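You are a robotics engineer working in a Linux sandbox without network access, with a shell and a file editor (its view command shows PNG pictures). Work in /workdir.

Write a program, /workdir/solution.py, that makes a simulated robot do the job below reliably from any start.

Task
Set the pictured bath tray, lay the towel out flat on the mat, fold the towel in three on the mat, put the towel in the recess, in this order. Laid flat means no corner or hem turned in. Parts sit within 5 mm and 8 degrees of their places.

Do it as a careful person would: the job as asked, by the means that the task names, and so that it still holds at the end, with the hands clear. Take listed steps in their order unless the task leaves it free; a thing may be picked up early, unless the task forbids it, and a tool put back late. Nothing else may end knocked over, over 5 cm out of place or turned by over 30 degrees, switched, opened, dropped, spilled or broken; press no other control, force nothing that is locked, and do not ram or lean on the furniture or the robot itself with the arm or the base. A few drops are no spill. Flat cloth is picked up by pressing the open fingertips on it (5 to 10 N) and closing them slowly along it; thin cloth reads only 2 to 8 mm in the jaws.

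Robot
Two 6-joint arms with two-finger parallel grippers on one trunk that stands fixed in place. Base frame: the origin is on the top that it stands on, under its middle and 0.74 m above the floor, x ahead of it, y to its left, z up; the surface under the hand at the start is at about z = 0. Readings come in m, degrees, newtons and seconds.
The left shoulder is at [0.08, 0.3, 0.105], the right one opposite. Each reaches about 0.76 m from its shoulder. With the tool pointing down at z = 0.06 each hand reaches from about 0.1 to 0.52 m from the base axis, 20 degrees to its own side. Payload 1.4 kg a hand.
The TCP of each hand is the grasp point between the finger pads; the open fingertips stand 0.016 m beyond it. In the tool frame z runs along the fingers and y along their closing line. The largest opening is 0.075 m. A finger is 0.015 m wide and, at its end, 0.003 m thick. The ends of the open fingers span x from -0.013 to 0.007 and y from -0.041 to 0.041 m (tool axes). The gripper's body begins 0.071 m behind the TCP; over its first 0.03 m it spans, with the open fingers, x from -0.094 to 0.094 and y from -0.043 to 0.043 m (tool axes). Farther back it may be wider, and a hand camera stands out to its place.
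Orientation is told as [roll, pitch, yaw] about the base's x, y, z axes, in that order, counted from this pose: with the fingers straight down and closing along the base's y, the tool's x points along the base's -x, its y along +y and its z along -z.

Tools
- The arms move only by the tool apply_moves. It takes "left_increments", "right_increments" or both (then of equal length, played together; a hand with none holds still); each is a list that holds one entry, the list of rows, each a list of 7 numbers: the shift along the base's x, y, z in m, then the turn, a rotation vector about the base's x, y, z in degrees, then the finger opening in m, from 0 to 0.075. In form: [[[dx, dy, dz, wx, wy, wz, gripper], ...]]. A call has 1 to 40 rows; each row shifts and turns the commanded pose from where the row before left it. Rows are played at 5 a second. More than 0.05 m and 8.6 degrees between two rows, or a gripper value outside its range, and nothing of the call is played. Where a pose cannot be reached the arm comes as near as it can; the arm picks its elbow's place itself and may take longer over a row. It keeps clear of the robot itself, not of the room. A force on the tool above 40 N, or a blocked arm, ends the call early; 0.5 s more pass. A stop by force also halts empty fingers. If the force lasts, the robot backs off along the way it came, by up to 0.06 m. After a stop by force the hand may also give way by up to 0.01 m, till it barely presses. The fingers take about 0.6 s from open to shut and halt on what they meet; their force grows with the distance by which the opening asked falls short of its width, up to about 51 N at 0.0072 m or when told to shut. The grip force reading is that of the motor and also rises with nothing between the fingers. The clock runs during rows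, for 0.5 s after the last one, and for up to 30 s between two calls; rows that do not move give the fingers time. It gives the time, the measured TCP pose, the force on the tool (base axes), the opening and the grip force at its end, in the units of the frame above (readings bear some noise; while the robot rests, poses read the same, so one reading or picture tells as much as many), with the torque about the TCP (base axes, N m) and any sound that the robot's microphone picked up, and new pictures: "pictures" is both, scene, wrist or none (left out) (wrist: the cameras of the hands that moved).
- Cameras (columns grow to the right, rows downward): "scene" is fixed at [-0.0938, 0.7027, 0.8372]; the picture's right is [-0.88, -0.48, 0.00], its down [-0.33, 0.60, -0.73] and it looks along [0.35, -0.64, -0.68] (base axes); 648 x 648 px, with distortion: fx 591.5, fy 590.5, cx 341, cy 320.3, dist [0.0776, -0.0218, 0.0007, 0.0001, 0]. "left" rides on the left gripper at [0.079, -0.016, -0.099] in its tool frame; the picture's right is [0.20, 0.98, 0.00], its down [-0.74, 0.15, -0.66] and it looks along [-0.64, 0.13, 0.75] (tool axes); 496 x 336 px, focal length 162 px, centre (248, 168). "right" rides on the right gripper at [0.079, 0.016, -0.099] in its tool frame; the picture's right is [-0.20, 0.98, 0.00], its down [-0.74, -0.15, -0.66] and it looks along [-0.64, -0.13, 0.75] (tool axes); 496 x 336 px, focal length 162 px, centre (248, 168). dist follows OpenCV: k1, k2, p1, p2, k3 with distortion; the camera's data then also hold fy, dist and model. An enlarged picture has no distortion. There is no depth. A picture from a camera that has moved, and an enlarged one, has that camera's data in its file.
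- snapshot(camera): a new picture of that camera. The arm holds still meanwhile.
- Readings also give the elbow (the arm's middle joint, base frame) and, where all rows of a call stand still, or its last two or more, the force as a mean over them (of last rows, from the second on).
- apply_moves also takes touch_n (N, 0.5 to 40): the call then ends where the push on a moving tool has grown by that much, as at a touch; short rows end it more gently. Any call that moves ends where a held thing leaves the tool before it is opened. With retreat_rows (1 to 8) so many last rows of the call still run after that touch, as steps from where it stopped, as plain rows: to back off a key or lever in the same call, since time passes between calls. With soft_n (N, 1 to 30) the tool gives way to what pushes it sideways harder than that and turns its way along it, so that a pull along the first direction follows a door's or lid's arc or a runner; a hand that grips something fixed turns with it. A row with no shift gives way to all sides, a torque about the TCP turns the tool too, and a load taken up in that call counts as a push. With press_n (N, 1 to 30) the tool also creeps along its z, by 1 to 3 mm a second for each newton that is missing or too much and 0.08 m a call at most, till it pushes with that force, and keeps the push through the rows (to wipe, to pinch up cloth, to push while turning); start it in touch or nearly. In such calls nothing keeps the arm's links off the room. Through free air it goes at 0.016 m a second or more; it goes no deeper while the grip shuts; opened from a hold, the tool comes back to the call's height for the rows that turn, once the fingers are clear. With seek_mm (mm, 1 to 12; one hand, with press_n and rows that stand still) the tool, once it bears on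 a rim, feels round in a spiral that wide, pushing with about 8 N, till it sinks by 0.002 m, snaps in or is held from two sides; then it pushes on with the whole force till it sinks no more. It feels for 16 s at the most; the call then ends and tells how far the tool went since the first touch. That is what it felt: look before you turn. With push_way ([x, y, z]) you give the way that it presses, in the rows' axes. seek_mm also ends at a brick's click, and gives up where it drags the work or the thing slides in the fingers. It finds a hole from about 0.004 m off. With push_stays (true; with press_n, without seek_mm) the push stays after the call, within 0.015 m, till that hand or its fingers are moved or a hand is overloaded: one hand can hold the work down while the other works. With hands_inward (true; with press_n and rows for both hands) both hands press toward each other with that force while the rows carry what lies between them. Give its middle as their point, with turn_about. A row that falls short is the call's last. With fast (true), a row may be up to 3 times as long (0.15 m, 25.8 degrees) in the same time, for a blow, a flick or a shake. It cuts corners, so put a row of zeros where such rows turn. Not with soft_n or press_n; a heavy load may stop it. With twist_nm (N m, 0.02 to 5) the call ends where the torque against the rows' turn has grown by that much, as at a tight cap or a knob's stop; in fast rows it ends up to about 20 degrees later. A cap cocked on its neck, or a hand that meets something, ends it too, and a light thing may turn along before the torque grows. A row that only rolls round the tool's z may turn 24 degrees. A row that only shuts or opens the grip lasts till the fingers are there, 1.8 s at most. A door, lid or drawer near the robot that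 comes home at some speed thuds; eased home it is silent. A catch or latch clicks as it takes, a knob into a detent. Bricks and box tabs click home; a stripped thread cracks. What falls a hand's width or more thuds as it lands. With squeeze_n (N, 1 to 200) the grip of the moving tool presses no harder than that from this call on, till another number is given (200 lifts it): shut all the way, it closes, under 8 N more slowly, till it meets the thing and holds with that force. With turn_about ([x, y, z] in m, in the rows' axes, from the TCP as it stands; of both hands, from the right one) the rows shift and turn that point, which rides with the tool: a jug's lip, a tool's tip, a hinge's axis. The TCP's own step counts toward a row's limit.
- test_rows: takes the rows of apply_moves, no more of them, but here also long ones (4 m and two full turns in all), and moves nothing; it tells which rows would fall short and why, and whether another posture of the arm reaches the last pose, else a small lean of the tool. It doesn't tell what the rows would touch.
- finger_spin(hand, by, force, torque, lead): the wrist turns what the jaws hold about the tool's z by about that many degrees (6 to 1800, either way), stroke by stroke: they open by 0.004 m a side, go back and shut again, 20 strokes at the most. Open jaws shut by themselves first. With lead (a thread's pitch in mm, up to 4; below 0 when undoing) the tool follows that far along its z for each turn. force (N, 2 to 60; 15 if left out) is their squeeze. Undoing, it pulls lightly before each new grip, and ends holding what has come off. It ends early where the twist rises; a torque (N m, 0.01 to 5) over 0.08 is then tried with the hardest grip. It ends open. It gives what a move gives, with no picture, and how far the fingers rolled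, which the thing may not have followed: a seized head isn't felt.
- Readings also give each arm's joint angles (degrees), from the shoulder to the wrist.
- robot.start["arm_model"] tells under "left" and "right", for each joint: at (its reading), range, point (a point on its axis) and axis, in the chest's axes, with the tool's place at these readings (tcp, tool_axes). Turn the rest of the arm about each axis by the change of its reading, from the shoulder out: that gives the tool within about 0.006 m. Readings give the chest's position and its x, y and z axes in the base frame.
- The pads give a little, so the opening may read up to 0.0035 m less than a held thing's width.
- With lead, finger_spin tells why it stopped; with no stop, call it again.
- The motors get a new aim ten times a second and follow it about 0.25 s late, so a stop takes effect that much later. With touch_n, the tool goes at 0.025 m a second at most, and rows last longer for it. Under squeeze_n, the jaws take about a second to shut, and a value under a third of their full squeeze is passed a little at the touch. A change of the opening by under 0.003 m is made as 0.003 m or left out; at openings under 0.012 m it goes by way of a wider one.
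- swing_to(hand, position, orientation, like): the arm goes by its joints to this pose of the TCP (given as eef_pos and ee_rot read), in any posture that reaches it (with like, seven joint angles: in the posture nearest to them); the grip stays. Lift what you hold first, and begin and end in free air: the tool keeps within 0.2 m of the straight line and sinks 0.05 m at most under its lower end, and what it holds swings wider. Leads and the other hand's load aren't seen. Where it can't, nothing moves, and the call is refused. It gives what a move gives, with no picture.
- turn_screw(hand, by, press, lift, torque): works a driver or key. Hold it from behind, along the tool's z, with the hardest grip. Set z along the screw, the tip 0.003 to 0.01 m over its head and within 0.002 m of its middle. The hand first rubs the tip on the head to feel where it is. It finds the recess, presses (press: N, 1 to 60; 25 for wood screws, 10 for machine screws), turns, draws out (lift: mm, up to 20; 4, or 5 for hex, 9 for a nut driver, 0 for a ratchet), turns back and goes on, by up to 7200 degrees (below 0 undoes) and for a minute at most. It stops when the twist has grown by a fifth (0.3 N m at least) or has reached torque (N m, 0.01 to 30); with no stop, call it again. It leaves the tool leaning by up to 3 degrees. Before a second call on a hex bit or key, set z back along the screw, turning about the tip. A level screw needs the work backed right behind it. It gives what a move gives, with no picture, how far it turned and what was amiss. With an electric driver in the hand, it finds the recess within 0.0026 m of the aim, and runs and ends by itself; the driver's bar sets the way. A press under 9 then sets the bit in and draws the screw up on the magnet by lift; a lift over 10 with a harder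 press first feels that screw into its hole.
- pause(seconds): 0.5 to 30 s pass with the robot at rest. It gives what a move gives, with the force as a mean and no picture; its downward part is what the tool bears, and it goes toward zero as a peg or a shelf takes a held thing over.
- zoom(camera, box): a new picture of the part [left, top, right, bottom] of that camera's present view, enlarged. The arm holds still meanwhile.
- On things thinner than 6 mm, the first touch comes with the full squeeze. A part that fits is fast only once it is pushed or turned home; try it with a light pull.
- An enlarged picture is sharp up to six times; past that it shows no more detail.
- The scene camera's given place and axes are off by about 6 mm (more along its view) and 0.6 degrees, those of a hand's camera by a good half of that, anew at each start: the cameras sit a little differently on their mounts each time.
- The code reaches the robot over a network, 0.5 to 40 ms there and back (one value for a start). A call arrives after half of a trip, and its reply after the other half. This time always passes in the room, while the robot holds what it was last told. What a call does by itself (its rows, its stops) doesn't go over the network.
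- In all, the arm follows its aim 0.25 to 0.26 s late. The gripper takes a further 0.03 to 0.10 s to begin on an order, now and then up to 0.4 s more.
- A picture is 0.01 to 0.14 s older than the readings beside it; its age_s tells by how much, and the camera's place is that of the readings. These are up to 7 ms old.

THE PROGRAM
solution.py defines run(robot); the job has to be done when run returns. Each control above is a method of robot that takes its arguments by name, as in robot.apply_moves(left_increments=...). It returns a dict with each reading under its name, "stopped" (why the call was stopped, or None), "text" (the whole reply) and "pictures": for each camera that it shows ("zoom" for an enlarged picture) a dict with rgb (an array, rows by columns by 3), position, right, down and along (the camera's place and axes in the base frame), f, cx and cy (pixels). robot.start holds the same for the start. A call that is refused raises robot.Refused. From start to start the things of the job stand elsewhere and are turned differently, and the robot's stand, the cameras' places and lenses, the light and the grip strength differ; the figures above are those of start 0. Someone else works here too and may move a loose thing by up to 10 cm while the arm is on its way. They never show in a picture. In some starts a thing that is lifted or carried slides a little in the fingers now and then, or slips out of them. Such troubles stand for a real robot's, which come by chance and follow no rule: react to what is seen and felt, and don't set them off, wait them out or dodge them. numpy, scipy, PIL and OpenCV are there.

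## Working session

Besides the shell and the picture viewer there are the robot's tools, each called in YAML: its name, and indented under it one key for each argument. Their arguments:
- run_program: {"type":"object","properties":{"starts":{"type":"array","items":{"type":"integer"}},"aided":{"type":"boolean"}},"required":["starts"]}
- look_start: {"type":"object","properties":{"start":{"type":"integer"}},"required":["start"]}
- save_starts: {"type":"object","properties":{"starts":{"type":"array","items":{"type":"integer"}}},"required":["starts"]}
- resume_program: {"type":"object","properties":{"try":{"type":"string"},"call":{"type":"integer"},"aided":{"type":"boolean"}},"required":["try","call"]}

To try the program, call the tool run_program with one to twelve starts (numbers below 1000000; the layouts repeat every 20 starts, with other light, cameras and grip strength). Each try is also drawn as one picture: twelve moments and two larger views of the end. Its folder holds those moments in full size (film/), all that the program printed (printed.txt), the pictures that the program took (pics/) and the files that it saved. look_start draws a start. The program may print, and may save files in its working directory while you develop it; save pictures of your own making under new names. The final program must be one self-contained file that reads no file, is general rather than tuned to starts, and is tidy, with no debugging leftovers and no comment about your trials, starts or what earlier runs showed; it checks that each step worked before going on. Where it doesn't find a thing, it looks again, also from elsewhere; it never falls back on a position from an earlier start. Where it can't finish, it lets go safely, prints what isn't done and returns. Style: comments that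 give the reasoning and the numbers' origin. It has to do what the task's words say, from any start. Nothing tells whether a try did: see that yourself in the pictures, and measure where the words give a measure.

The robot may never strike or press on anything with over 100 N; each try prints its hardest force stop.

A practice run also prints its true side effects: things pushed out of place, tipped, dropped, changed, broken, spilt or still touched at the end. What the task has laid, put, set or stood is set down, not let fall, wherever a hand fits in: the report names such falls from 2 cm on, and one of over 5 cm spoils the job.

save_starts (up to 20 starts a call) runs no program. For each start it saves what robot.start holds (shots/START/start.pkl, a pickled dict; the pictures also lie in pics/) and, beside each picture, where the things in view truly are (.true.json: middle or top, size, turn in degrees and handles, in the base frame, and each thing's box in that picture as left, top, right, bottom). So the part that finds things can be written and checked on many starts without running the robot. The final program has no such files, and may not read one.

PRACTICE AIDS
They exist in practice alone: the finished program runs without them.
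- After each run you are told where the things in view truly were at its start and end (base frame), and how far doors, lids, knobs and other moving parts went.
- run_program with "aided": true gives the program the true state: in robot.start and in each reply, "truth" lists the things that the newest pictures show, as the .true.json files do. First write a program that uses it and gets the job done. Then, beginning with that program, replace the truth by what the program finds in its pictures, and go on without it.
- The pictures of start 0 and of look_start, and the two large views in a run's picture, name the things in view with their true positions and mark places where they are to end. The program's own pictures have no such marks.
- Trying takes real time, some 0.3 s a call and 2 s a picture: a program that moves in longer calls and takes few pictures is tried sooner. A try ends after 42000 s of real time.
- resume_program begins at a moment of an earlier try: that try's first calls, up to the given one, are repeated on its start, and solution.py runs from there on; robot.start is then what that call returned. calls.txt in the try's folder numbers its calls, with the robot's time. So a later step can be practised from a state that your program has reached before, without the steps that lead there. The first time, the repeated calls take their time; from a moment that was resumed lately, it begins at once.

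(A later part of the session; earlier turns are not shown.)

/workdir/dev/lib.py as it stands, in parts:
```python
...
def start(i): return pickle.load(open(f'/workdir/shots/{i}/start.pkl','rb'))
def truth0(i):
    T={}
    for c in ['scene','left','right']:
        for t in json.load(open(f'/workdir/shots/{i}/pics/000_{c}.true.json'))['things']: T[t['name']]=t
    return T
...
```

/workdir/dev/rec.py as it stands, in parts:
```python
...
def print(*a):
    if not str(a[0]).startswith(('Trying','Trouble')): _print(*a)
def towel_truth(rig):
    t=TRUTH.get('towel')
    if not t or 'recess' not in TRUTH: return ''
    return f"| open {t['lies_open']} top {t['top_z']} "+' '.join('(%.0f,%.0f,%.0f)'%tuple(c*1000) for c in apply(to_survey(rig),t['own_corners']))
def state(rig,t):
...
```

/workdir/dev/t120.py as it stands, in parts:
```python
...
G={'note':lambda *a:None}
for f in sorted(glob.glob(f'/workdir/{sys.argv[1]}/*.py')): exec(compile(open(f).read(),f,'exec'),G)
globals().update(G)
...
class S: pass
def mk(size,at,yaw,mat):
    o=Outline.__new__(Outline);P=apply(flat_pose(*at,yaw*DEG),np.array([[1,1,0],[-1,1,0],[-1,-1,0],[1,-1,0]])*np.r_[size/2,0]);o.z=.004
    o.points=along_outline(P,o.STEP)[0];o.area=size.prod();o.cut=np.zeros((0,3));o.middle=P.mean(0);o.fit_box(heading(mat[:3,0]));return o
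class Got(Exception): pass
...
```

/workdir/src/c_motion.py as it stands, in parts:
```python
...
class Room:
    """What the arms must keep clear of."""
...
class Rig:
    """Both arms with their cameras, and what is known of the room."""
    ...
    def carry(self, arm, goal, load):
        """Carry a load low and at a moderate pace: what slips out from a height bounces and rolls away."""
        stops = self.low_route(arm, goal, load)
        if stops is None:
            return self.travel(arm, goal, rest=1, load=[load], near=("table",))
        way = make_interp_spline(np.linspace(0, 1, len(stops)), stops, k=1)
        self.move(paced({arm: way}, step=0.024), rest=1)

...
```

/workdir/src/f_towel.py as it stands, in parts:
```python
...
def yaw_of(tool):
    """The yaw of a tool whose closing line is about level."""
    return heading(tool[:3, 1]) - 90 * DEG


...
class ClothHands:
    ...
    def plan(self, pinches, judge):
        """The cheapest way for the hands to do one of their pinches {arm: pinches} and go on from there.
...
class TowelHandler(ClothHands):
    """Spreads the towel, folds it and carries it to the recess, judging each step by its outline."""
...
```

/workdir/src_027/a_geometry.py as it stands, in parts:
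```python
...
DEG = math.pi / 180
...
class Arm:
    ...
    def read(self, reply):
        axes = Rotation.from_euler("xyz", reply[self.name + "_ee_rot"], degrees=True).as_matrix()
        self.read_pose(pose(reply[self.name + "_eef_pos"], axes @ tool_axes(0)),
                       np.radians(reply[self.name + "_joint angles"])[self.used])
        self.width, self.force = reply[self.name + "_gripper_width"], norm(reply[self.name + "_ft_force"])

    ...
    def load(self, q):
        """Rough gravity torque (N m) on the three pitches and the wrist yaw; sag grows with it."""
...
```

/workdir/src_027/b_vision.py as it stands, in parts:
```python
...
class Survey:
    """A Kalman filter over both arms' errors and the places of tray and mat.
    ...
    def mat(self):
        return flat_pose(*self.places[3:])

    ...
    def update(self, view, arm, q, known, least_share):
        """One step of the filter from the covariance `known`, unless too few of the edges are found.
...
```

```bash
cd /workdir/dev; cat > t127.py <<'EOF'
import sys,re
exec(open('t120.py').read().split('res={}')[0].replace('{sys.argv[1]}','src'))
E={}
for f in glob.glob('errs_*.pkl'): E.update(pickle.load(open(f,'rb')))
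for lay in map(int,sys.argv[1:]):
    st=S();st.start=start(lay);rig=Rig(st)
    rec=np.array(truth0(lay)['recess']['top'][:2]);rig.survey=Survey(rig.arms,np.r_[rec+[0,-.049],0],np.r_[rec+[.005,.271],0]);rig.room=Room(rig.survey);h=TowelHandler(rig)
    def pinch(plan,o): raise Got('%.0f,%.0f'%tuple(yaw_of(T)/DEG for T,p in plan.values()) if len(plan)==2 else 'ROOM')
    h.pinch=pinch;row=[]
    for run,errs in E.items():
        for a,e in zip(rig.arms,errs): a.error=e
        try: h.carry(mk(np.array([.104,.301]),h.mat[:2,3]+[0,-.004],0,h.mat))
        except Got as g: row.append(g.args[0])
        except Trouble: row.append('.')
    print(lay,' '.join(row),flush=True)
EOF
(timeout 570 python3 t127.py 15 19 > /tmp/a.txt 2>&1 &); timeout 570 python3 t127.py 1 13 0; sleep 15; cat /tmp/a.txt
```

```text
1 0,24 0,24 0,24 0,24 0,24 0,24 0,24 0,24 0,24 0,24 0,12 0,24 0,24 0,24 0,24 0,24
13 0,12 0,12 0,0 0,12 0,12 0,12 0,12 0,12 0,12 0,12 0,12 0,12 0,12 0,12 0,12 0,12
0 0,0 0,0 0,0 0,0 0,0 0,0 0,0 0,0 0,0 0,0 0,0 0,0 0,0 0,0 0,0 0,0
15 0,24 12,24 24,24 0,24 0,24 0,24 0,24 0,24 0,24 0,24 0,24 0,24 0,24 0,24 0,24 0,24
19 0,12 0,12 0,12 0,12 0,12 0,12 0,12 0,12 0,12 0,12 0,12 0,12 0,12 0,12 0,12 0,12
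```

```bash
cd /workdir/dev; cat > t128.py <<'EOF'
import sys,re
exec(open('t120.py').read().split('res={}')[0].replace('{sys.argv[1]}','src'))
E={}
for f in glob.glob('errs_*.pkl'): E.update(pickle.load(open(f,'rb')))
np.set_printoptions(precision=1,suppress=True,linewidth=200)
A=np.array([e[1][:10] for e in E.values()])/DEG;print('right mean',A.mean(0),'sd',A.std(0),'roll',np.sort(A[:,5]),'yaw0',np.sort(A[:,0]))
for lay in map(int,sys.argv[1:]):
    st=S();st.start=start(lay);rig=Rig(st)
    rec=np.array(truth0(lay)['recess']['top'][:2]);rig.survey=Survey(rig.arms,np.r_[rec+[0,-.049],0],np.r_[rec+[.005,.271],0]);rig.room=Room(rig.survey);h=TowelHandler(rig)
    def pinch(plan,o): raise Got('%.0f,%.0f'%tuple(yaw_of(T)/DEG for T,p in plan.values()) if len(plan)==2 else 'ROOM')
    h.pinch=pinch;row=[]
    for roll in(-8,-6,-4,-2,2,4,6,8):
        for i,a in enumerate(rig.arms): a.error=np.mean([e[i] for e in E.values()],0)
        rig.right.error[5]=roll*DEG
        try: h.carry(mk(np.array([.104,.301]),h.mat[:2,3]+[0,-.004],0,h.mat))
        except Got as g: row.append(g.args[0])
        except Trouble: row.append('.')
    print(lay,' '.join(row),flush=True)
EOF
(timeout 570 python3 t128.py 15 19 > /tmp/a.txt 2>&1 &); timeout 570 python3 t128.py 1 13 ; sleep 15; tail -2 /tmp/a.txt
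```

```text
right mean [-0.3 -0.2  0.5  0.2  0.1 -0.3  0.   0.   0.5 -0.2] sd [0.9 0.4 0.5 1.9 1.5 1.8 0.  0.1 0.2 0.4] roll [-2.9 -2.8 -2.7 -1.8 -1.5 -1.1 -1.1 -0.9 -0.8  0.6  0.7  0.7  2.   2.1  2.2  2.3] yaw0 [-1.6 -1.4 -1.  -0.9 -0.9 -0.8 -0.7 -0.7 -0.7 -0.2  0.1  0.1  0.3  0.3  1.6  1.9]
1 0,24 0,24 0,24 0,24 0,24 0,12 0,12 0,12
13 0,12 0,12 0,12 0,12 0,12 0,0 0,0 0,0
15 ROOM 0,24 0,24 0,24 0,24 0,24 0,24 0,12
19 0,24 0,24 0,12 0,12 0,12 0,12 0,12 0,0
```

```bash
cd /workdir; (cd dev; timeout 570 python3 t120.py src > /tmp/a.txt 2>&1 &) ; cat src/d_things.py
```

```text
# ---------------------------------------------------------------- the tray's parts

def ring(half_x, half_y, corner, z, count=24):
    """Points round a rectangle with rounded corners, which is a circle where they meet."""
    turn = (np.arange(count) + 0.5) * 2 * math.pi / count
    ways = np.column_stack([np.cos(turn), np.sin(turn), 0 * turn])
    return np.sign(ways) * [half_x - corner, half_y - corner, 0] + corner * ways + z * UP


def along_outline(points, step):
    """Points at equal steps round a closed outline, and for each the index of its segment."""
    closed = np.vstack([points, points[:1]])
    lengths = np.r_[0, np.cumsum(np.linalg.norm(np.diff(closed, axis=0), axis=1))]
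    places = np.arange(step / 2, lengths[-1], step)
    return (np.column_stack([np.interp(places, lengths, axis) for axis in closed.T]),
            np.searchsorted(lengths, places) - 1)


def ranked(guesses):
    """(pose, score) pairs, the best first."""
    return sorted(guesses, key=lambda guess: -guess[1])


class Thing:
    """A part of the tray: a stack of prisms, with its frame in the middle of its foot.

    Each piece is (half length, half width, corner radius, top bevel, bottom, top) in mm and its
    material. `mark` numbers the piece whose colour tells it best from everything else."""

    def __init__(self, name, pieces, mark=0, foot_bevel=0.0):
        self.name, self.frame = name, None
        self.sizes = np.array([piece[:-1] for piece in pieces]) / 1000
        self.materials = [piece[-1] for piece in pieces]
        self.half, self.height = self.sizes[0, :2], self.sizes[-1, -1]
        self.round = self.sizes[0, 0] == self.sizes[0, 2]
        self.levels = self.sizes[:, 4:].mean(axis=1)
        self.mark, self.mark_material = self.levels[mark] * UP, self.materials[mark]
        self.hulls = [np.vstack([ring(x - inset, y - inset, corner - inset, z) for inset, z in
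                                 ((under, low), (0, low + 1.5 * under), (0, high - 1.5 * bevel), (bevel, high))])
                      for x, y, corner, bevel, low, high in self.sizes for under in [foot_bevel / 1000 * (low == 0)]]
        self.skin = np.vstack([along_outline(ring(*self.sizes[0, :3], z), 0.012)[0]
                               for z in np.linspace(0, self.height, 2 + int(self.height / 0.025))])

    @property
    def middle(self):
        return apply(self.frame, self.height / 2 * UP)

    @property
    def face(self):
        """The tilt of the side that it lies on: none, a quarter turn or a half."""
        return 90 * DEG * round(math.acos(np.clip(self.frame[2, 2], -1, 1)) / (90 * DEG))

    def corners(self, frame=None):
        return apply(self.frame if frame is None else frame, np.vstack(self.hulls))

    def distance(self, points):
        local = apply(inverse(self.frame), points)
        x, y, corner = self.sizes[0, :3]
        return solid_distance(np.stack([solid_distance(abs(local[..., :2]) - [x - corner, y - corner]) - corner,
                                        abs(local[..., 2] - self.height / 2) - self.height / 2], axis=-1))

    def pieces_in(self, view, frame):
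        """For each piece, from the farthest to the nearest: its number and its outline in 3D and in pixels."""
        pieces = []
        for k in np.argsort(-abs(self.levels - apply(inverse(frame), view.eye)[2])):
            pixels = view.project(apply(frame, self.hulls[k])).astype(np.float32)
            order = cv2.convexHull(pixels, returnPoints=False)[:, 0]
            pieces.append((k, self.hulls[k][order], pixels[order]))
        return pieces

    def match(self, frame, views):
        """How well the pictures show it at this pose (1 at best, about 0 for nothing), and how
        many of them show the place. Its pieces must have their colours, and a halo must not."""
        score = weights = shown = 0.0
        middle, lying = apply(frame, self.height / 2 * UP), abs(frame[2, 2]) < 0.8
        for view in views:
            if view.depth(middle) < 0.02 + self.height / 2:
                continue
            pieces = self.pieces_in(view, frame)
            halo = int(np.clip(0.008 * view.focal[0] / view.depth(middle), 3, 12))
            pixels = np.vstack([outline for _, _, outline in pieces])
            low = np.clip(pixels.min(axis=0) - halo - 1, 0, view.size).astype(int)
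            high = np.clip(pixels.max(axis=0) + halo + 2, 0, view.size).astype(int)
            if (high - low).min() < 2:
                continue
            window = np.s_[low[1]:high[1], low[0]:high[0]]
            drawn, clear = np.zeros((high - low)[::-1], np.uint8), view.hidden[window] < 0.1
            for k, _, outline in pieces:
                cv2.fillConvexPoly(drawn, np.round((outline - low - 0.5) * 4).astype(np.int32), int(k) + 1, shift=2)
            share = np.sum((drawn > 0) & clear) / max(cv2.contourArea(cv2.convexHull(pixels)), 1)
            shown += min(share, 1)
            for likeness in set(self.materials):
                own = np.array([False] + [material is likeness for material in self.materials])[drawn]
                around = cv2.dilate(own.astype(np.uint8), np.ones((3, 3)), iterations=halo) * (drawn == 0) * clear
                colours, area = view.looks(lit_from_above(likeness) if lying else likeness)[window], np.sum(own & clear)
                weight = min(share, 1) * area / (area + 25)
                inside, outside = colours[own & clear].sum() / max(area, 1), np.sum(colours * around) / max(around.sum(), 1)
                # The colour of what it rests on (the pale table, or the tray for a fallen part) can only speak against it.
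                usual = outside if lying else float(likeness is like_pale)
                score += weight * ((1 - usual) * (inside - 0.7 * outside) + usual * 0.6 * min(inside - 0.7, 0))
                weights += weight * (1 - usual)
        return score / max(weights, 0.5), shown

    def edges(self, view, frame_of, x):
        """The visible outlines of its pieces, as `fit_edges` wants them."""
        frame = frame_of(x)
        pieces = self.pieces_in(view, frame)
        scale = view.focal[0] / view.depth(apply(frame, self.height / 2 * UP))
        points, normals, kinds = [], [], []
        for i, (k, outline, pixels) in enumerate(pieces):
            samples, segments = along_outline(outline, max(2.5 / scale, 0.002))
            ways = (np.roll(pixels, -1, axis=0) - pixels)[segments]
            free = [all(cv2.pointPolygonTest(nearer, tuple(map(float, pixel)), True) < -1.5
                        for _, _, nearer in pieces[i + 1:]) for pixel in view.project(apply(frame, samples))]
            points.append(samples[free])
            normals.append((ways[:, ::-1] * [1, -1] / (np.linalg.norm(ways, axis=1, keepdims=True) + 1e-9))[free])
            kinds += [material_ends(self.materials[k])] * sum(free)
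        points = np.vstack(points)
        return (view, lambda x: view.project(apply(frame_of(x), points)), np.vstack(normals), np.array(kinds),
                view.focal[0] / np.maximum(view.depth(apply(frame, points)), 0.03))

    def fit(self, frame, views, sigma, axes=None):
        """Its pose fitted to its outlines, and the share of them that was found.

        sigma: how far it may be shifted along and turned about each of `axes` (else the base's)."""
        axes = np.eye(3) if axes is None else axes
        middle = frame @ pose(self.height / 2 * UP)

        def frame_of(x):
            return nudged(middle, np.r_[axes @ x[:3], axes @ x[3:]]) @ pose(-self.height / 2 * UP)

        views = [view for view in views if view.depth(self.corners(frame)).min() > 0.02]
        x, _, seen, found = fit_edges(lambda x: [self.edges(view, frame_of, x) for view in views],
                                      np.diag(np.square(sigma)))
        return frame_of(x), found / max(seen, 15)

    def confirm(self, frame, views):
        """Its pose refitted as it rests on something level, and a score that nears 2 when colours
        and outlines both agree. The other things and the backgrounds stay under 1."""
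        frame, share = self.fit(frame, views, [0.004, 0.004, 0.0007, 0.003, 0.003, 7 * DEG])
        match, shown = self.match(frame, views)
        # A likeness that is half hidden, or in one picture of several only, counts for less.
        return frame, (match + share) * min(1.0, 0.4 + shown / len(views))

    def search(self, views, spots):
        """Its likeliest upright poses on these spots, with their scores."""
        turns = [rot(yaw * DEG * UP) for yaw in ([0] if self.round else range(0, 180, 20))]
        marks, votes, voters = spots + self.mark, 0.0, 0.3
        for view in views:
            pixels = view.project(marks[:, None] + 0.007 * BALL[::3])
            shown = view.shows(pixels) & (view.depth(marks) > 0.02)[:, None]
            votes = votes + (shown * view.sample(pixels, view.looks(self.mark_material))).mean(axis=1)
            voters = voters + shown.mean(axis=1)
        votes, found = votes / voters, []
        while len(found) < 20 and (votes.max() > 0.25 or not found):
            spot = spots[votes.argmax()]
            votes = np.where(np.linalg.norm(spots - spot, axis=1) < 0.028, -1, votes)
            found.append(self.climb([pose(spot, turn) for turn in turns], views, 0.008))
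        found = [self.climb([frame], views, 0.003)[0] for frame, _ in ranked(found)[:4]]
        return ranked(self.confirm(frame, views) for frame in found)

    def tumbled(self, views, spots):
        """Rough poses in which it may lie on its side; its colour gives the place, even if taken as upright."""
        turns = [rot(yaw * DEG * UP) @ rot([90 * DEG, 0, 0]) for yaw in range(0, 360, 20)]
        return [self.climb([pose(frame[:3, 3] + self.half[1] * UP - turn @ self.mark, turn) for turn in turns], views, 0.004)[0]
                for frame, _ in self.search(views, spots)[:2]]

    def sift_fallen(self, frames, views):
        """Such rough poses, freely fitted and with their scores; no two alike, and none upright."""
        frames, found = [self.fit(frame, views, [0.003] * 3 + [6 * DEG] * 3)[0] for frame in frames], []
        for frame, score in ranked(self.confirm(frame, views) for frame in frames):
            if frame[2, 2] < math.cos(10 * DEG) and all(norm((frame - other)[:3, 2:] * [0.05, 1]) > 0.012 for other, _ in found):
                found.append((frame, score))
        return found

    def climb(self, frames, views, step, axes=None):
        """From the best of these poses, shift it along the first two axes (else the base's) and
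        turn it about the third for as long as the match gets better."""
        first, second, third = (np.eye(3) if axes is None else axes).T
        best = (frames[0], -math.inf)
        for _ in range(7):
            better = max(((frame, self.match(frame, views)[0]) for frame in frames), key=lambda entry: entry[1])
            if better[1] <= best[1]:
                break
            best, mark = better, apply(better[0], self.mark)
            frames = [shifted(best[0], step * way) for way in (first, -first, second, -second)]
            if not self.round or abs(best[0][:3, 2] @ third) < 0.5:
                frames += [pose(mark, rot(side * 25 * step * third)) @ pose(-mark) @ best[0] for side in (-1, 1)]
        return best

    # -- in enlarged pictures

    def refind(self, frame, view):
        """Its pose and score where it rests, close to this pose."""
        best = ranked(self.confirm(start, [view]) for start in (frame, self.climb([frame], [view], 0.003)[0]))[0]
        if best[1] < 1.3:  # it may be leaning on something
            frame, score = self.confirm(self.fit(best[0], [view], [0.004] * 3 + [8 * DEG] * 3)[0], [view])
            best = ranked([best, (frame, score - 0.15)])[0]
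        return best

    def refind_held(self, expected, view, hand):
        """Its pose in the fingers, and the share of its outline that was found.

        Between flat pads it can only slide along them and turn about the closing line."""
        view.hidden[:] = 0  # the fingers' masks would hide its sides, which tell the most
        axes, pivot = hand[:3, :3][:, [0, 2, 1]], hand[:3, 3]
        frame, share = self.fit(expected, [view], [0.0015, 0.0015, 0.002, DEG, DEG, 1.5 * DEG], axes)
        if share > 0.62:
            return frame, share
        along, across = expected[:3, 2], np.cross(expected[:3, 2], axes[:, 2])
        frames = [pose(pivot, rot(turn * DEG * axes[:, 2])) @ pose(z * along + x * across - pivot) @ expected
                  for turn in range(-48, 49, 6) for z in np.arange(-0.016, 0.009, 0.004) for x in (-0.005, 0, 0.005)]
        frames = sorted(frames, key=lambda frame: -self.match(frame, [view])[0])[:7]
        fits = [self.fit(frame, [view], [0.002] * 3 + [DEG, DEG, 3 * DEG], axes) for frame in frames]
        slid = max(fits, key=lambda fit: fit[1] + 0.5 * self.match(fit[0], [view])[0])
        return slid if slid[1] > share + 0.13 else (frame, share)

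    def refind_set(self, goal, views):
        """Its pose and score after it was let go at the goal; lying askew must fit clearly better."""
        fits = [self.fit(goal, views, [0.0015, 0.0015, 0.002, 1.5 * DEG, 1.5 * DEG, 3 * DEG]),
                self.fit(self.frame, views, [0.003, 0.003, 0.004, 5 * DEG, 5 * DEG, 5 * DEG])]
        frame, share = fits[fits[1][1] > fits[0][1] + 0.13]
        return frame, share + self.match(frame, views)[0]


class Tall(Thing):
    """A round part with bands of colour along it, by which it is found however it has fallen."""

    def glance(self, views, middles, axes, step):
        """A quick `match` of many poses at once, from three lines along it and two beside it."""
        levels = np.arange(step / 2, self.height, step)
        axes, score, voters = axes / np.linalg.norm(axes, axis=1, keepdims=True), 0.0, 0.5 * len(levels)
        for view in views:
            side = np.cross(axes, middles - view.eye)
            side /= np.linalg.norm(side, axis=1, keepdims=True)
            lines = [[-1.35, 0], [-0.7, 0.7], [0, 1], [0.7, 0.7], [1.35, 0]] @ np.stack([side, np.cross(axes, side)], axis=1)
            for height, k in zip(levels, np.searchsorted(self.sizes[:, 5], levels)):
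                pixels = view.project((middles + (height - self.height / 2) * axes)[:, None] + self.sizes[k, 0] * lines)
                colours, light = (view.sample(pixels, view.looks(kind)) for kind in (lit_from_above(self.materials[k]), lightness))
                # White on the pale table shows only by a step in brightness, so the black cap counts double.
                contrast = np.minimum(abs(light[:, [0, 4]] - light[:, [1, 3]]) / 0.2, 1).mean(axis=1)
                worth = colours[:, 1:4].mean(axis=1) - 0.5 * colours[:, [0, 4]].mean(axis=1) + 0.3 * contrast
                shown = view.shows(pixels[:, 1:4]).all(axis=1) & (view.depth(middles) > 0.05)
                score, voters = score + shown * worth * (1 + (self.materials[k] is like_black)), voters + shown
        return score / voters

    def tumbled(self, views, spots):
        """The best level poses on a coarse grid, each refined in all directions by drawing poses round it."""
        middles = np.vstack([spots[::2] + (self.half[0] + z) * UP for z in (0.0, 0.015)])
        ways = np.array([level(yaw * DEG) for yaw in range(0, 360, 20)])
        scores = np.array([self.glance(views, middles, np.tile(way, (len(middles), 1)), 0.018) for way in ways])
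        frames, draws = [], np.random.default_rng(0).normal(size=(4, 300, 6)) * [0.005, 0.005, 0.007, 0.15, 0.15, 0.3]
        for _ in range(12):
            way, place = np.unravel_index(scores.argmax(), scores.shape)
            scores[np.ix_(ways @ ways[way] > 0.7, np.linalg.norm(middles - middles[place], axis=1) < 0.025)] = -1
            best = np.r_[middles[place], ways[way]]
            for spread, draw in zip((1, 1, 0.5, 0.25), draws):
                tries = best + spread * draw
                best = tries[np.argsort(-self.glance(views, tries[:, :3], tries[:, 3:], 0.005))[:8]].mean(axis=0)
            turn = rot(unit(np.cross(UP, best[3:])) * math.acos(unit(best[3:])[2]))
            frames.append(pose(best[:3], turn) @ pose(-self.height / 2 * UP))
        return frames


class Drab(Thing):
    """A part whose colour is too like that of shadows and fingers: close up, its creases are traced.

    Each crease is a level ring (half length, half width, corner radius, height in mm), the normal
    (outward, upward) of the face that has to be in sight for it to show, and a weight."""

    def __init__(self, name, pieces, creases):
        super().__init__(name, pieces)
        rows = []
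        for sizes, (out, up), weight in creases:
            points = along_outline(ring(*np.divide(sizes, 1000), 48), 0.004)[0]
            tangents = np.array([unit(way) for way in np.roll(points, -1, axis=0) - np.roll(points, 1, axis=0)])
            rows.append(np.column_stack([points - self.height / 2 * UP, tangents,
                                         out * np.cross(tangents, UP) + up * UP, np.full(len(points), weight)]))
        self.creases = np.vstack(rows)

    def trace(self, frame, views, sigma, axes=None):
        """As `fit`, but a global search within three sigma, since the creases lie close side by side."""
        axes, middle = np.eye(3) if axes is None else axes, frame @ pose(self.height / 2 * UP)
        points, tangents, normals = (self.creases[:, k:k + 3] @ frame[:3, :3].T for k in (0, 3, 6))
        maps, expected = [view.creases() for view in views], []
        for view in views:
            u, v = outward(view, points + middle[:3, 3], tangents).T
            expected.append(np.column_stack([u * u - v * v, 2 * u * v]) * self.creases[:, 9:])

        def steps_of(x):
            return (x.T * sigma) @ np.kron(np.eye(2), axes.T)

        def cost(x):
            steps = steps_of(x)
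            turns = Rotation.from_rotvec(steps[:, 3:]).as_matrix().transpose(0, 2, 1)
            placed = points @ turns + (middle[:3, 3] + steps[:, :3])[:, None]
            evidence = [np.sum(view.sample(view.project(placed), creases) * ways, axis=2)
                        * (np.sum((normals @ turns) * (view.eye - placed), axis=2) > 0)
                        for view, creases, ways in zip(views, maps, expected)]
            return 0.002 * np.sum(x * x, axis=0) - np.mean(evidence, axis=(0, 2))

        best = differential_evolution(cost, [(-3, 3)] * 6, strategy="randtobest1bin", maxiter=40, recombination=0.9,
                                      init=np.random.default_rng(0).normal(size=(240, 6)), seed=0, tol=0,
                                      polish=False, vectorized=True, updating="deferred")
        # Creases that all show give about 0.22.
        return nudged(middle, steps_of(best.x)) @ pose(-self.height / 2 * UP), -best.fun / 0.22

    def refind(self, frame, view):
        sigma, flip = [0.004, 0.004, 0.001, 0.003, 0.003, 5 * DEG], pose(self.height * UP, np.diag([1.0, -1.0, -1.0]))
        facing = unit(apply(inverse(frame), view.eye) - self.height / 2 * UP)[2]
        two_sided = self.round and abs(facing) > 0.5  # nearly edge-on, the lid's sides look alike
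        if two_sided and facing < 0:
            frame = frame @ flip
        frame, share = ranked(self.trace(start, [view], sigma) for start in (frame, self.climb([frame], [view], 0.003)[0]))[0]
        if two_sided:  # the open side shows two rims for the top's one, which makes 1.8 times the score
            flipped, more = self.trace(frame @ flip, [view], sigma)
            if more > max(1.35 * share, 1):
                return flipped, 2 * more
        if share < 0.85:  # it may be leaning on something; so free a fit finds a fifth of its creases anywhere
            rough, _ = self.trace(frame, [view], [0.004, 0.004, 0.005, 9 * DEG, 9 * DEG, 5 * DEG])
            leaning, more = self.trace(rough, [view], [0.002] * 3 + [3.5 * DEG] * 3)
            frame, share = ranked([(frame, share), (leaning, more - 0.2)])[0]
        return frame, 2 * share

    def refind_held(self, expected, view, hand):
        swing = 12 if self.round else 6  # a round side turns more easily between flat pads
        return self.trace(expected, [view], np.r_[0.003, 0.003, 0.0015, np.radians([1.5, 1.5, swing])],
                          hand[:3, :3][:, [0, 2, 1]])

    def refind_set(self, goal, views):
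        tilt = 10 if self.round else 4  # how far the lid may hang on the tub, or the dish on the pocket's rim
        frame, share = self.trace(goal, views, np.r_[0.003, 0.003, 0.002, np.radians([tilt, tilt, 3])])
        return frame, 2 * share


def bottle(name, body, mark):
    # The white bottle's label shows only by its orange rims, whose inner edges lie 1 mm inside it.
    low, high = (19.7, 41.5) if body is like_pale else (18.7, 43)
    return Tall(name, [(15, 15, 15, 0, 0, low, body), (15, 15, 15, 0, low, high, like_pale),
                       (15, 15, 15, 3, high, 71, body), (12, 12, 12, 1.4, 71, 88, like_black)], mark)


def tray_parts():
    """The parts in the order of the card. Sizes and colours were taken from enlarged pictures."""
    return [bottle("mouthwash", like_teal, 2), bottle("lotion", like_pale, 3), bottle("bath oil", like_purple, 2),
            Tall("tub", [(20, 20, 20, 0, 0, 24.5, like_card), (20, 20, 20, 0, 24.5, 54.5, like_pale),
                         (20, 20, 20, 0, 54.5, 65.5, like_card), (18.3, 18.3, 18.3, 0, 65.5, 74, like_card),
                         (16, 16, 16, 0, 74, 76, like_pale)], 2),
            Drab("lid", [(20.5, 20.5, 20.5, 0.5, 0, 18, like_green)],
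                 [((19.9, 19.9, 19.9, 17.6), (0, 1), 1.95), ((20, 20, 20, 0), (1, 0), 0.6),
                  ((20, 20, 20, 0), (0, -1), 1.95), ((18, 18, 18, 0), (0, -1), 1.95)]),
            Drab("dish", [(36, 25, 7.5, 0.5, 0, 18, like_slate)],
                 [((35.7, 24.7, 7.3, 17.4), (0, 1), 1), ((31.5, 21.45, 2, 18), (0, 1), 1),
                  ((29.8, 19.75, 0.5, 16), (-1, 1), 1), ((29.8, 19.75, 0.5, 11.3), (-1, -0.15), 1),
                  ((36, 25, 7.5, 0), (1, 0), 0.3)]),
            Thing("soap", [(27.5, 17.5, 4.5, 2.4, 0, 21, like_soap)], foot_bevel=2.4)]
```

```bash
cd /workdir; cat src/e_tray.py | head -300
```

```text
# ---------------------------------------------------------------- setting the tray

SURE = 0.85  # a score of `Thing.confirm` that the right thing nearly always passes
# Newtons. 12 is many times any part's weight, and gentle enough for the card tub; the long dish
# needs more, or it swings between the fingertips.
SQUEEZE = collections.defaultdict(lambda: 12, dish=25)
DISH_WALL = 0.004
TOUCH = 11  # newtons; in free air the joints' friction seldom reads as more
# The height of each part's foot above that of what it sits in or on.
FLOOR = {"mouthwash": 0.008, "lotion": 0.008, "bath oil": 0.008, "tub": 0.012,
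         "lid": 0.066, "dish": 0.017, "soap": 0.0115}
RESTS_ON = {"lid": "tub", "soap": "dish"}
# How high above its foot each part is held: the tall ones at the TCP, the flat ones at the
# fingertips, which then stay above the table and above the rim of what receives them.
HOLD_HEIGHT = {"mouthwash": 0.052, "lotion": 0.052, "bath oil": 0.052, "tub": 0.046,
               "lid": 0.004, "dish": 0.009, "soap": 0.011}

# Where a part is to stand, the height of the rim round that place, what it rests on, and
# whether it may be turned any way about the vertical there.
Place = collections.namedtuple("Place", "frame rim support any_turn", defaults=[False])
# The hand's poses at a part and clear above it, and how wide the fingers stand in between.
Reach = collections.namedtuple("Reach", "cost tool hover opening width")


def holds(thing):
    """Ways to hold a part, grouped by what stays the same when it is turned into its place.

    Each is the tool's pose in the part's frame; the fingers lean only about their closing line.
    The groups' keys are the lean in degrees, the width held, and a cost for a less sure hold."""
    groups = {}
    for spin, tilt in itertools.product(range(0, 360, 12 if thing.round else 90), range(-175, 176, 7)):
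        axes, lengthwise = tool_axes(spin * DEG, tilt * DEG), not thing.round and spin % 180 == 90
        width, height = 2 * thing.half[0 if lengthwise else 1], HOLD_HEIGHT[thing.name]
        pad = [0, 0, 0] if isinstance(thing, Tall) else bearing_edge(tilt * DEG)
        spots = [(0.0, height, width, 0.5 * lengthwise)]
        if width > 0.06:  # the dish is too long for the jaws, but its end walls can be pinched
            spots = [(side * (thing.half[0] - DISH_WALL / 2), height, DISH_WALL, 2.0) for side in (-1, 1) if abs(tilt) <= 56]
        elif thing.name == "dish" and abs(tilt) <= 56:  # off its middle, the hand keeps farther from the arm's foot
            spots += [(side * 0.012, height, width, 0.8) for side in (-1, 1)]
        elif abs(tilt) > 56:  # for a part that has fallen over: the fingertips just past its middle
            pad, spots = [0, 0, TIP - 0.004], [(0.0, 0.4 * thing.height, width, 0.5 * lengthwise)]
            if isinstance(thing, Tall):  # or nearer an end, where a neighbour leaves more room
                spots += [(0.0, share * thing.height, width, cost) for share, cost in ((0.7, 0.4), (0.14, 0.6))]
        for middle, height, width, cost in spots:
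            key = (tilt, width, cost, *np.round(middle * axes[0], 4))
            groups.setdefault(key, []).append(pose([middle, 0, height] - axes @ pad, axes))
    return [(*key[:3], group) for key, group in groups.items()]


def from_above(tool):
    """Whether the fingers close within 30 degrees of level and lean by 60 degrees at most."""
    return abs(tool[2, 1]) < 0.5 and tool[2, 2] < -0.5


def strain(arm, q):
    """A cost for postures near a joint's limit or with the wrist turned far."""
    margins = np.minimum(q - arm.limits[:, 0], arm.limits[:, 1] - q)
    margins[2] = q[2] - 28 * DEG
    return float(np.maximum(1 - margins / (15 * DEG), 0).sum() + abs(q[4] - 90 * DEG) / 3 + abs(q[5]) / 8)


def sits(thing, goal, frame):
    """Whether a part is in its place, with a little to spare on the task's 5 mm and 8 degrees."""
    off = inverse(goal) @ frame
    turn = 0.0 if thing.round else wrap(heading(off[:3, 0]), math.pi)
    return norm(off[:2, 3]) < 0.0045 and abs(off[2, 3]) < 0.004 and off[2, 2] > math.cos(6 * DEG) and abs(turn) < 7 * DEG


class TraySetter:
    """Finds the loose parts and puts each into its place with the arm on the tray's side."""

    def __init__(self, rig):
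        self.rig, self.room = rig, rig.room
        self.arm = min(rig.arms, key=lambda arm: norm(arm.foot[:2] - rig.survey.tray[:2, 3]))
        self.parts = {thing.name: thing for thing in tray_parts()}
        self.placed, self.missed = [], []  # names of the parts that are in place, and of those that were moved
        self.held = self.grasp = self.width = None  # the part in the hand, its pose there, its width
        self.tried = []  # the hand's axes at the earlier picks of the present part

    def seat(self, thing):
        """The place where a part belongs."""
        tray, floor = self.rig.survey.tray, FLOOR[thing.name]
        if thing.name in HOLE_X:
            return Place(tray @ pose([HOLE_X[thing.name], ROW_Y, floor]), TRAY_TOP, "tray")
        if thing.name == "dish":
            return Place(tray @ flat_pose(POCKET_X, ROW_Y, 90 * DEG, floor), TRAY_TOP, "tray")
        base = self.parts[RESTS_ON[thing.name]]
        if base.name not in self.placed:
            raise Trouble(f"the {thing.name} has no {base.name} to go on")
        x, y, _ = base.middle
        z = FLOOR[base.name]
        return Place(flat_pose(x, y, heading(base.frame[:3, 0]), z + floor), z + base.height, base.name)

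    def free_spot(self, thing, distance=0.35):
        """A spot on the table with room round it; at 0.35 m from the arm's foot the hand leans far both ways."""
        spots = self.spots(wide=False)[::7]
        spots = spots[abs(np.linalg.norm(spots - self.arm.foot, axis=1) - distance) < 0.045]

        def worth(spot):  # 8 cm of room are enough; beyond that, near the tray is better
            room = self.room.clearance(as_balls([spot + 0.01 * UP]), ("table", thing.name))
            return min(room, 0.08) - 0.05 * norm(spot - self.rig.survey.tray[:3, 3])

        return max(spots, key=worth)

    def parking(self, thing, spot, tilt=0.0, turn=None):
        """The place at which a part rests on this spot with a tilt, and a turn against the arm's bearing."""
        frame = flat_pose(*spot[:2], self.arm.bearing(spot) + (turn or 0.0)) @ pose([0, 0, 0], rot([tilt, 0, 0]))
        frame = frame @ pose(-thing.height / 2 * UP)
        frame[2, 3] -= thing.corners(frame)[:, 2].min()
        return Place(frame, frame[2, 3], "table", turn is None and (tilt > 0 or not thing.round))

    # -- finding

    def spots(self, wide):
        """Where loose parts may be: beside the tray, or else anywhere within the arm's reach."""
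        tray, arm = self.rig.survey.tray, self.arm
        spots = apply(tray, table_grid((-0.36, 0.36), (-0.6, 0.3) if wide else (-0.42, -0.13), 0.006).reshape(-1, 3))
        local, from_foot = apply(inverse(tray), spots), spots[:, :2] - arm.foot[:2]
        on_tray = (abs(local[:, :2]) < TRAY_HALF).all(axis=1)
        in_recess = (abs(local[:, :2] - [0, RECESS_Y]) < RECESS_HALF).all(axis=1)
        spots[:, 2] = np.select([in_recess, on_tray], [RECESS_FLOOR, TRAY_TOP])
        on_foot_plate = (abs(from_foot) < [0.06, 0.115]).all(axis=1)
        return spots[~on_foot_plate & (np.linalg.norm(from_foot, axis=1) < 0.72) & (card_clearance(spots, tray) > 0.01)]

    def take_stock(self, wanted):
        """Find the parts that are still loose, from new sides and farther round till `wanted` is sure."""
        loose = [name for name in ("lid", "mouthwash", "bath oil", "tub", "lotion", "soap", "dish")
                 if name not in self.placed]  # the most distinct ones first
        views = []
        for count in range(1, 12):
            spots = self.spots(wide=count > 7)
            if wanted.frame is not None and count <= 7:  # it can't be far from where it last was
                around = self.spots(wide=True)
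                around = around[np.linalg.norm(around[:, :2] - wanted.middle[:2], axis=1) < 0.16]
                spots = around if count > 4 else np.unique(np.vstack([spots, around]).round(6), axis=0)
            views.append(self.rig.look_at(self.arm, spots[::len(spots) // 70 + 1], 0.33, 70 * DEG, views[-3:]))
            if count < 3:
                continue
            found = {name: self.parts[name] for name in self.placed}
            for thing in (self.parts[name] for name in loose):
                closely = thing is wanted and (thing.frame is not None or count > 4)
                frame, score = self.find(thing, views[-3:], spots, found.values(), closely)
                note('stock', count, thing.name, round(score, 2), frame is not None and err(self.rig, thing, frame))
                if score > SURE:
                    thing.frame, found[thing.name] = frame, thing
                elif thing is not wanted and thing.name in self.room.things and not self.gone(thing, views[-3:]):
                    found[thing.name] = thing
            self.room.things = found
            self.room.note_strangers(views[-3:], self.spots(wide=True))
            if len(found) == len(self.parts) or (wanted.name in found and count > 3):
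                return
        raise Trouble(f"the {wanted.name} was not found")

    def find(self, thing, views, spots, others, closely):
        """A part's best pose and score: where it last was, else upright, else fallen over.

        From afar other things may look like it; `closely` tries the guesses on enlargements."""
        among_tall = [view.without([other.corners() for other in others if isinstance(other, Tall)]) for view in views]
        alone = [view.without([other.corners() for other in others]) for view in views]
        for other in others:
            spots = spots[other.distance(spots + 0.025 * UP * closely) > 0.012]
        guesses = [] if thing.frame is None else [thing.confirm(thing.frame, alone)]
        last = guesses[0][1] if guesses else -math.inf
        if last < SURE + 0.4:
            guesses += [guess for guess in thing.search(alone, spots) if guess[1] > last + 0.3 * (last > SURE)]
        if ranked(guesses)[0][1] < SURE + 0.4 * closely:
            # It may lie on a flat part. The more poses are tried, the better some other thing fits, so these lose 0.25.
            frames = thing.tumbled(alone, spots) + (thing.tumbled(among_tall, spots) if closely else [])
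            guesses += [(frame, score - 0.25) for frame, score in thing.sift_fallen(frames, among_tall)]
        if not closely:
            return ranked(guesses)[0]
        best = (None, -math.inf)
        for frame, score in ranked(guesses)[:4]:
            if score > 0.3 and best[1] < 1.3 and thing.match(frame, among_tall[-1:])[1] > 0.6:
                frame, score = thing.refind(frame, self.enlarge(views[-1], thing, frame, others))
                note('closely', thing.name, round(score, 2), err(self.rig, thing, frame))
                best = ranked([best, (frame, score - 0.1)])[0]
        return best

    def gone(self, thing, views):
        """Whether a part is missing from a place that the pictures show well."""
        views = [view.without([other.corners() for other in self.room.things.values() if other is not thing])
                 for view in views if norm(thing.middle - view.eye) < 0.4]
        return thing.match(thing.frame, views)[1] > 0.8 and thing.climb([thing.frame], views, 0.004)[1] < 0.12

    def enlarge(self, view, thing, frame, others):
        """An enlargement of the last picture round a part at about this pose, with what stands before it masked."""
        close = self.rig.look_closer(self.arm, view, (thing.corners(frame)[::5, None] + 0.022 * BALL[::5]).reshape(-1, 3))
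        distance = norm(apply(frame, thing.height / 2 * UP) - view.eye)
        return close.without([other.corners() for other in others
                              if other is not thing and norm(other.middle - view.eye) < distance - 0.03])

    def inspect(self, thing, frame):
        """A whole and an enlarged picture of a part at about this pose."""
        view = self.rig.look(self.arm, [thing.corners(frame)])
        return view, self.enlarge(view, thing, frame, self.room.things.values())

    # -- planning

    def reach(self, thing, frame, hold, width, near, inserting):
        """The best straight way between a hover and a hold on a part at this pose, or None."""
        rig, arm, tool = self.rig, self.arm, frame @ hold
        if not inserting:  # the fingertips stay above what the part rests on
            floor = max(thing.corners(frame)[:, 2].min(), 0) + 0.002
            tool = shifted(tool, max(floor - apply(tool, fingers_skin(width))[:, 2].min(), 0) * UP)
        elif arm.solve(shifted(tool, 0.035 * UP)) is None:
            return None
        # How much wider than the part the fingers open, and what that costs.
        slacks = ((0.016, 0), (0.009, 0.4)) if inserting else ((0.03, 0), (0.018, 0.4), (0.009, 1.2))
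        near, there = (*near, thing.name), arm.solve(tool)
        # The guard really stops the hand about 4 mm nearer to the foot than `own_gap` tells.
        if there is None or rig.gap(arm, there, width + slacks[-1][0], near=near, daring=0.004) < 0.002:
            return None
        # Only the fingers' ends are meant to come close to table and tray; a lean brings their heels down too.
        heels = as_balls(apply(tool, [point for point in fingers_skin(width) if point[2] < TIP - 0.03]))
        heel_gap = self.room.clearance(heels, set(near) - {"table", "tray"})
        clearing = thing.corners(frame)[:, 2].max() + 0.02 - tips_of(tool)[2]
        # From 6 cm the camera sees the part well; a strained arm may not get that far back.
        ways = [(UP, 0.06, 0.0), (UP - tool[:3, 2], 0.06, 0.3), (-tool[:3, 2], 0.06, 0.3)][:1 if tool[2, 2] < -0.99 else 3]
        best = None
        for back, rise, awkward in ways + [(UP, 0.035, 0.5)] * inserting:
            hover = shifted(tool, max(clearing, rise) * back / max(back[2], 0.3))
            way = [there] + [arm.solve(between(tool, hover, share)) for share in (0.35, 0.7, 1)]
            if any(q is None for q in way):
                continue
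            # A part that is lifted straight up comes free of whatever it touches.
            load = [apply(inverse(hold), thing.skin)] if inserting or back is not UP else []
            for slack, penalty in slacks:
                opening = min(width + slack, FULL_OPEN)
                gap = min(heel_gap, *(rig.gap(arm, q, opening, load, near=near, daring=0.004) for q in way))
                cost = (strain(arm, way[0]) + strain(arm, way[-1])) / 2 + 2 * abs(tool[2, 1]) + awkward
                cost += 2.5 * max(1 - gap / 0.018, 0) ** 2 + penalty
                if not inserting:  # a hold that has not worked is unlikely to work again
                    cost += 0.5 * sum(norm(axes - tool[:3, :3]) < 0.25 for axes in self.tried)
                if gap > 0.002 and (best is None or cost < best.cost):
                    best = Reach(cost, tool, hover, opening, width)
                if gap > 0.015:
                    return best
        return best

    def best_reach(self, thing, options, width, near, inserting=False, limit=math.inf):
        """The cheapest reach below a limit among (pose of the part, hold) options; the least strained go first."""
        postures = [(self.arm.solve(frame @ hold, 4 * DEG), frame, hold)
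                    for frame, hold in options if from_above(frame @ hold)]
        bounds = [(strain(self.arm, q) + 2 * abs((frame @ hold)[2, 1]), frame, hold) for q, frame, hold in postures if q is not None]
        best = None
        for least, frame, hold in sorted(bounds, key=lambda entry: entry[0]):
            reach = least <= limit and self.reach(thing, frame, hold, width, near, inserting)
            if reach and reach.cost < limit:
                best, limit = reach, reach.cost
        return best

    def plan_setting(self, thing, hold, width, place, limit=math.inf):
        middle = apply(place.frame, thing.height / 2 * UP)
        options = [(pose(middle, rot(turn * DEG * UP)) @ shifted(place.frame, -middle) @ flat_pose(0, 0, spin * DEG), hold)
                   for turn in range(0, 360, 12 if place.any_turn else 360)
                   for spin in range(0, 360, 12 if thing.round else 180)]
        return self.best_reach(thing, options, width, ("table", "tray", place.support), True, limit)

    def plan_picking(self, thing, place):
        """The best reach for the part among those that can also set it down at the place, or None."""
        near = ["table"]
        if thing.corners()[:, 2].min() > (0.02 if isinstance(thing, Tall) else 0.003):  # it rests on something
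            near += ["tray", *(name for name, other in self.room.things.items()
                               if norm((other.middle - thing.middle)[:2]) < 0.025)]
        choices, least, best = [], math.inf, None
        for tilt, width, cost, group in holds(thing):
            # Upright fingers give the surest hold.
            leans = [abs(abs(tilt) * DEG - math.acos(np.clip(frame[2, 2], -1, 1))) for frame in (thing.frame, place.frame)]
            # A camera that sees lid or dish nearly edge-on cannot tell their distance well enough to fit them.
            edge_on = tilt > 30 and isinstance(thing, Drab) and place.support != "table"
            if max(leans) < 60 * DEG and not edge_on:
                choices.append((cost + sum(leans) / (90 * DEG), width, group))
        for cost, width, group in sorted(choices, key=lambda choice: choice[0]):
            picking = cost < least and self.best_reach(thing, [(thing.frame, hold) for hold in group], width, near, limit=least - cost)
            setting = picking and self.plan_setting(thing, inverse(thing.frame) @ picking.tool, width, place,
                                                    least - cost - picking.cost)
            if setting:
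                least, best = cost + picking.cost + setting.cost, picking
        return best

    def stopovers(self, thing, spot, place):
        """Ways to park a part on its present side from which it can be taken on to this place.

        The hand leans most easily toward and away from the arm's foot, so those turns come first."""
        parked, turns = copy.copy(thing), range(0, 360 if thing.face == 90 * DEG else 30 if thing.round else 180, 30)
        for turn in sorted(np.radians(turns), key=lambda turn: round(abs(math.sin(turn - thing.face)), 3)):
            stop = self.parking(thing, spot, thing.face, turn)
            parked.frame = stop.frame
            if self.plan_picking(parked, place):
                yield stop

    def plan(self, thing):
        """Where a part goes next and the reach for it: its own place if one hold suits both ends, else the table.

        A fallen part is put down there leaning so little that it tips onto its next side."""
        if reach := self.plan_picking(thing, place := self.seat(thing)):
            return place, reach
```

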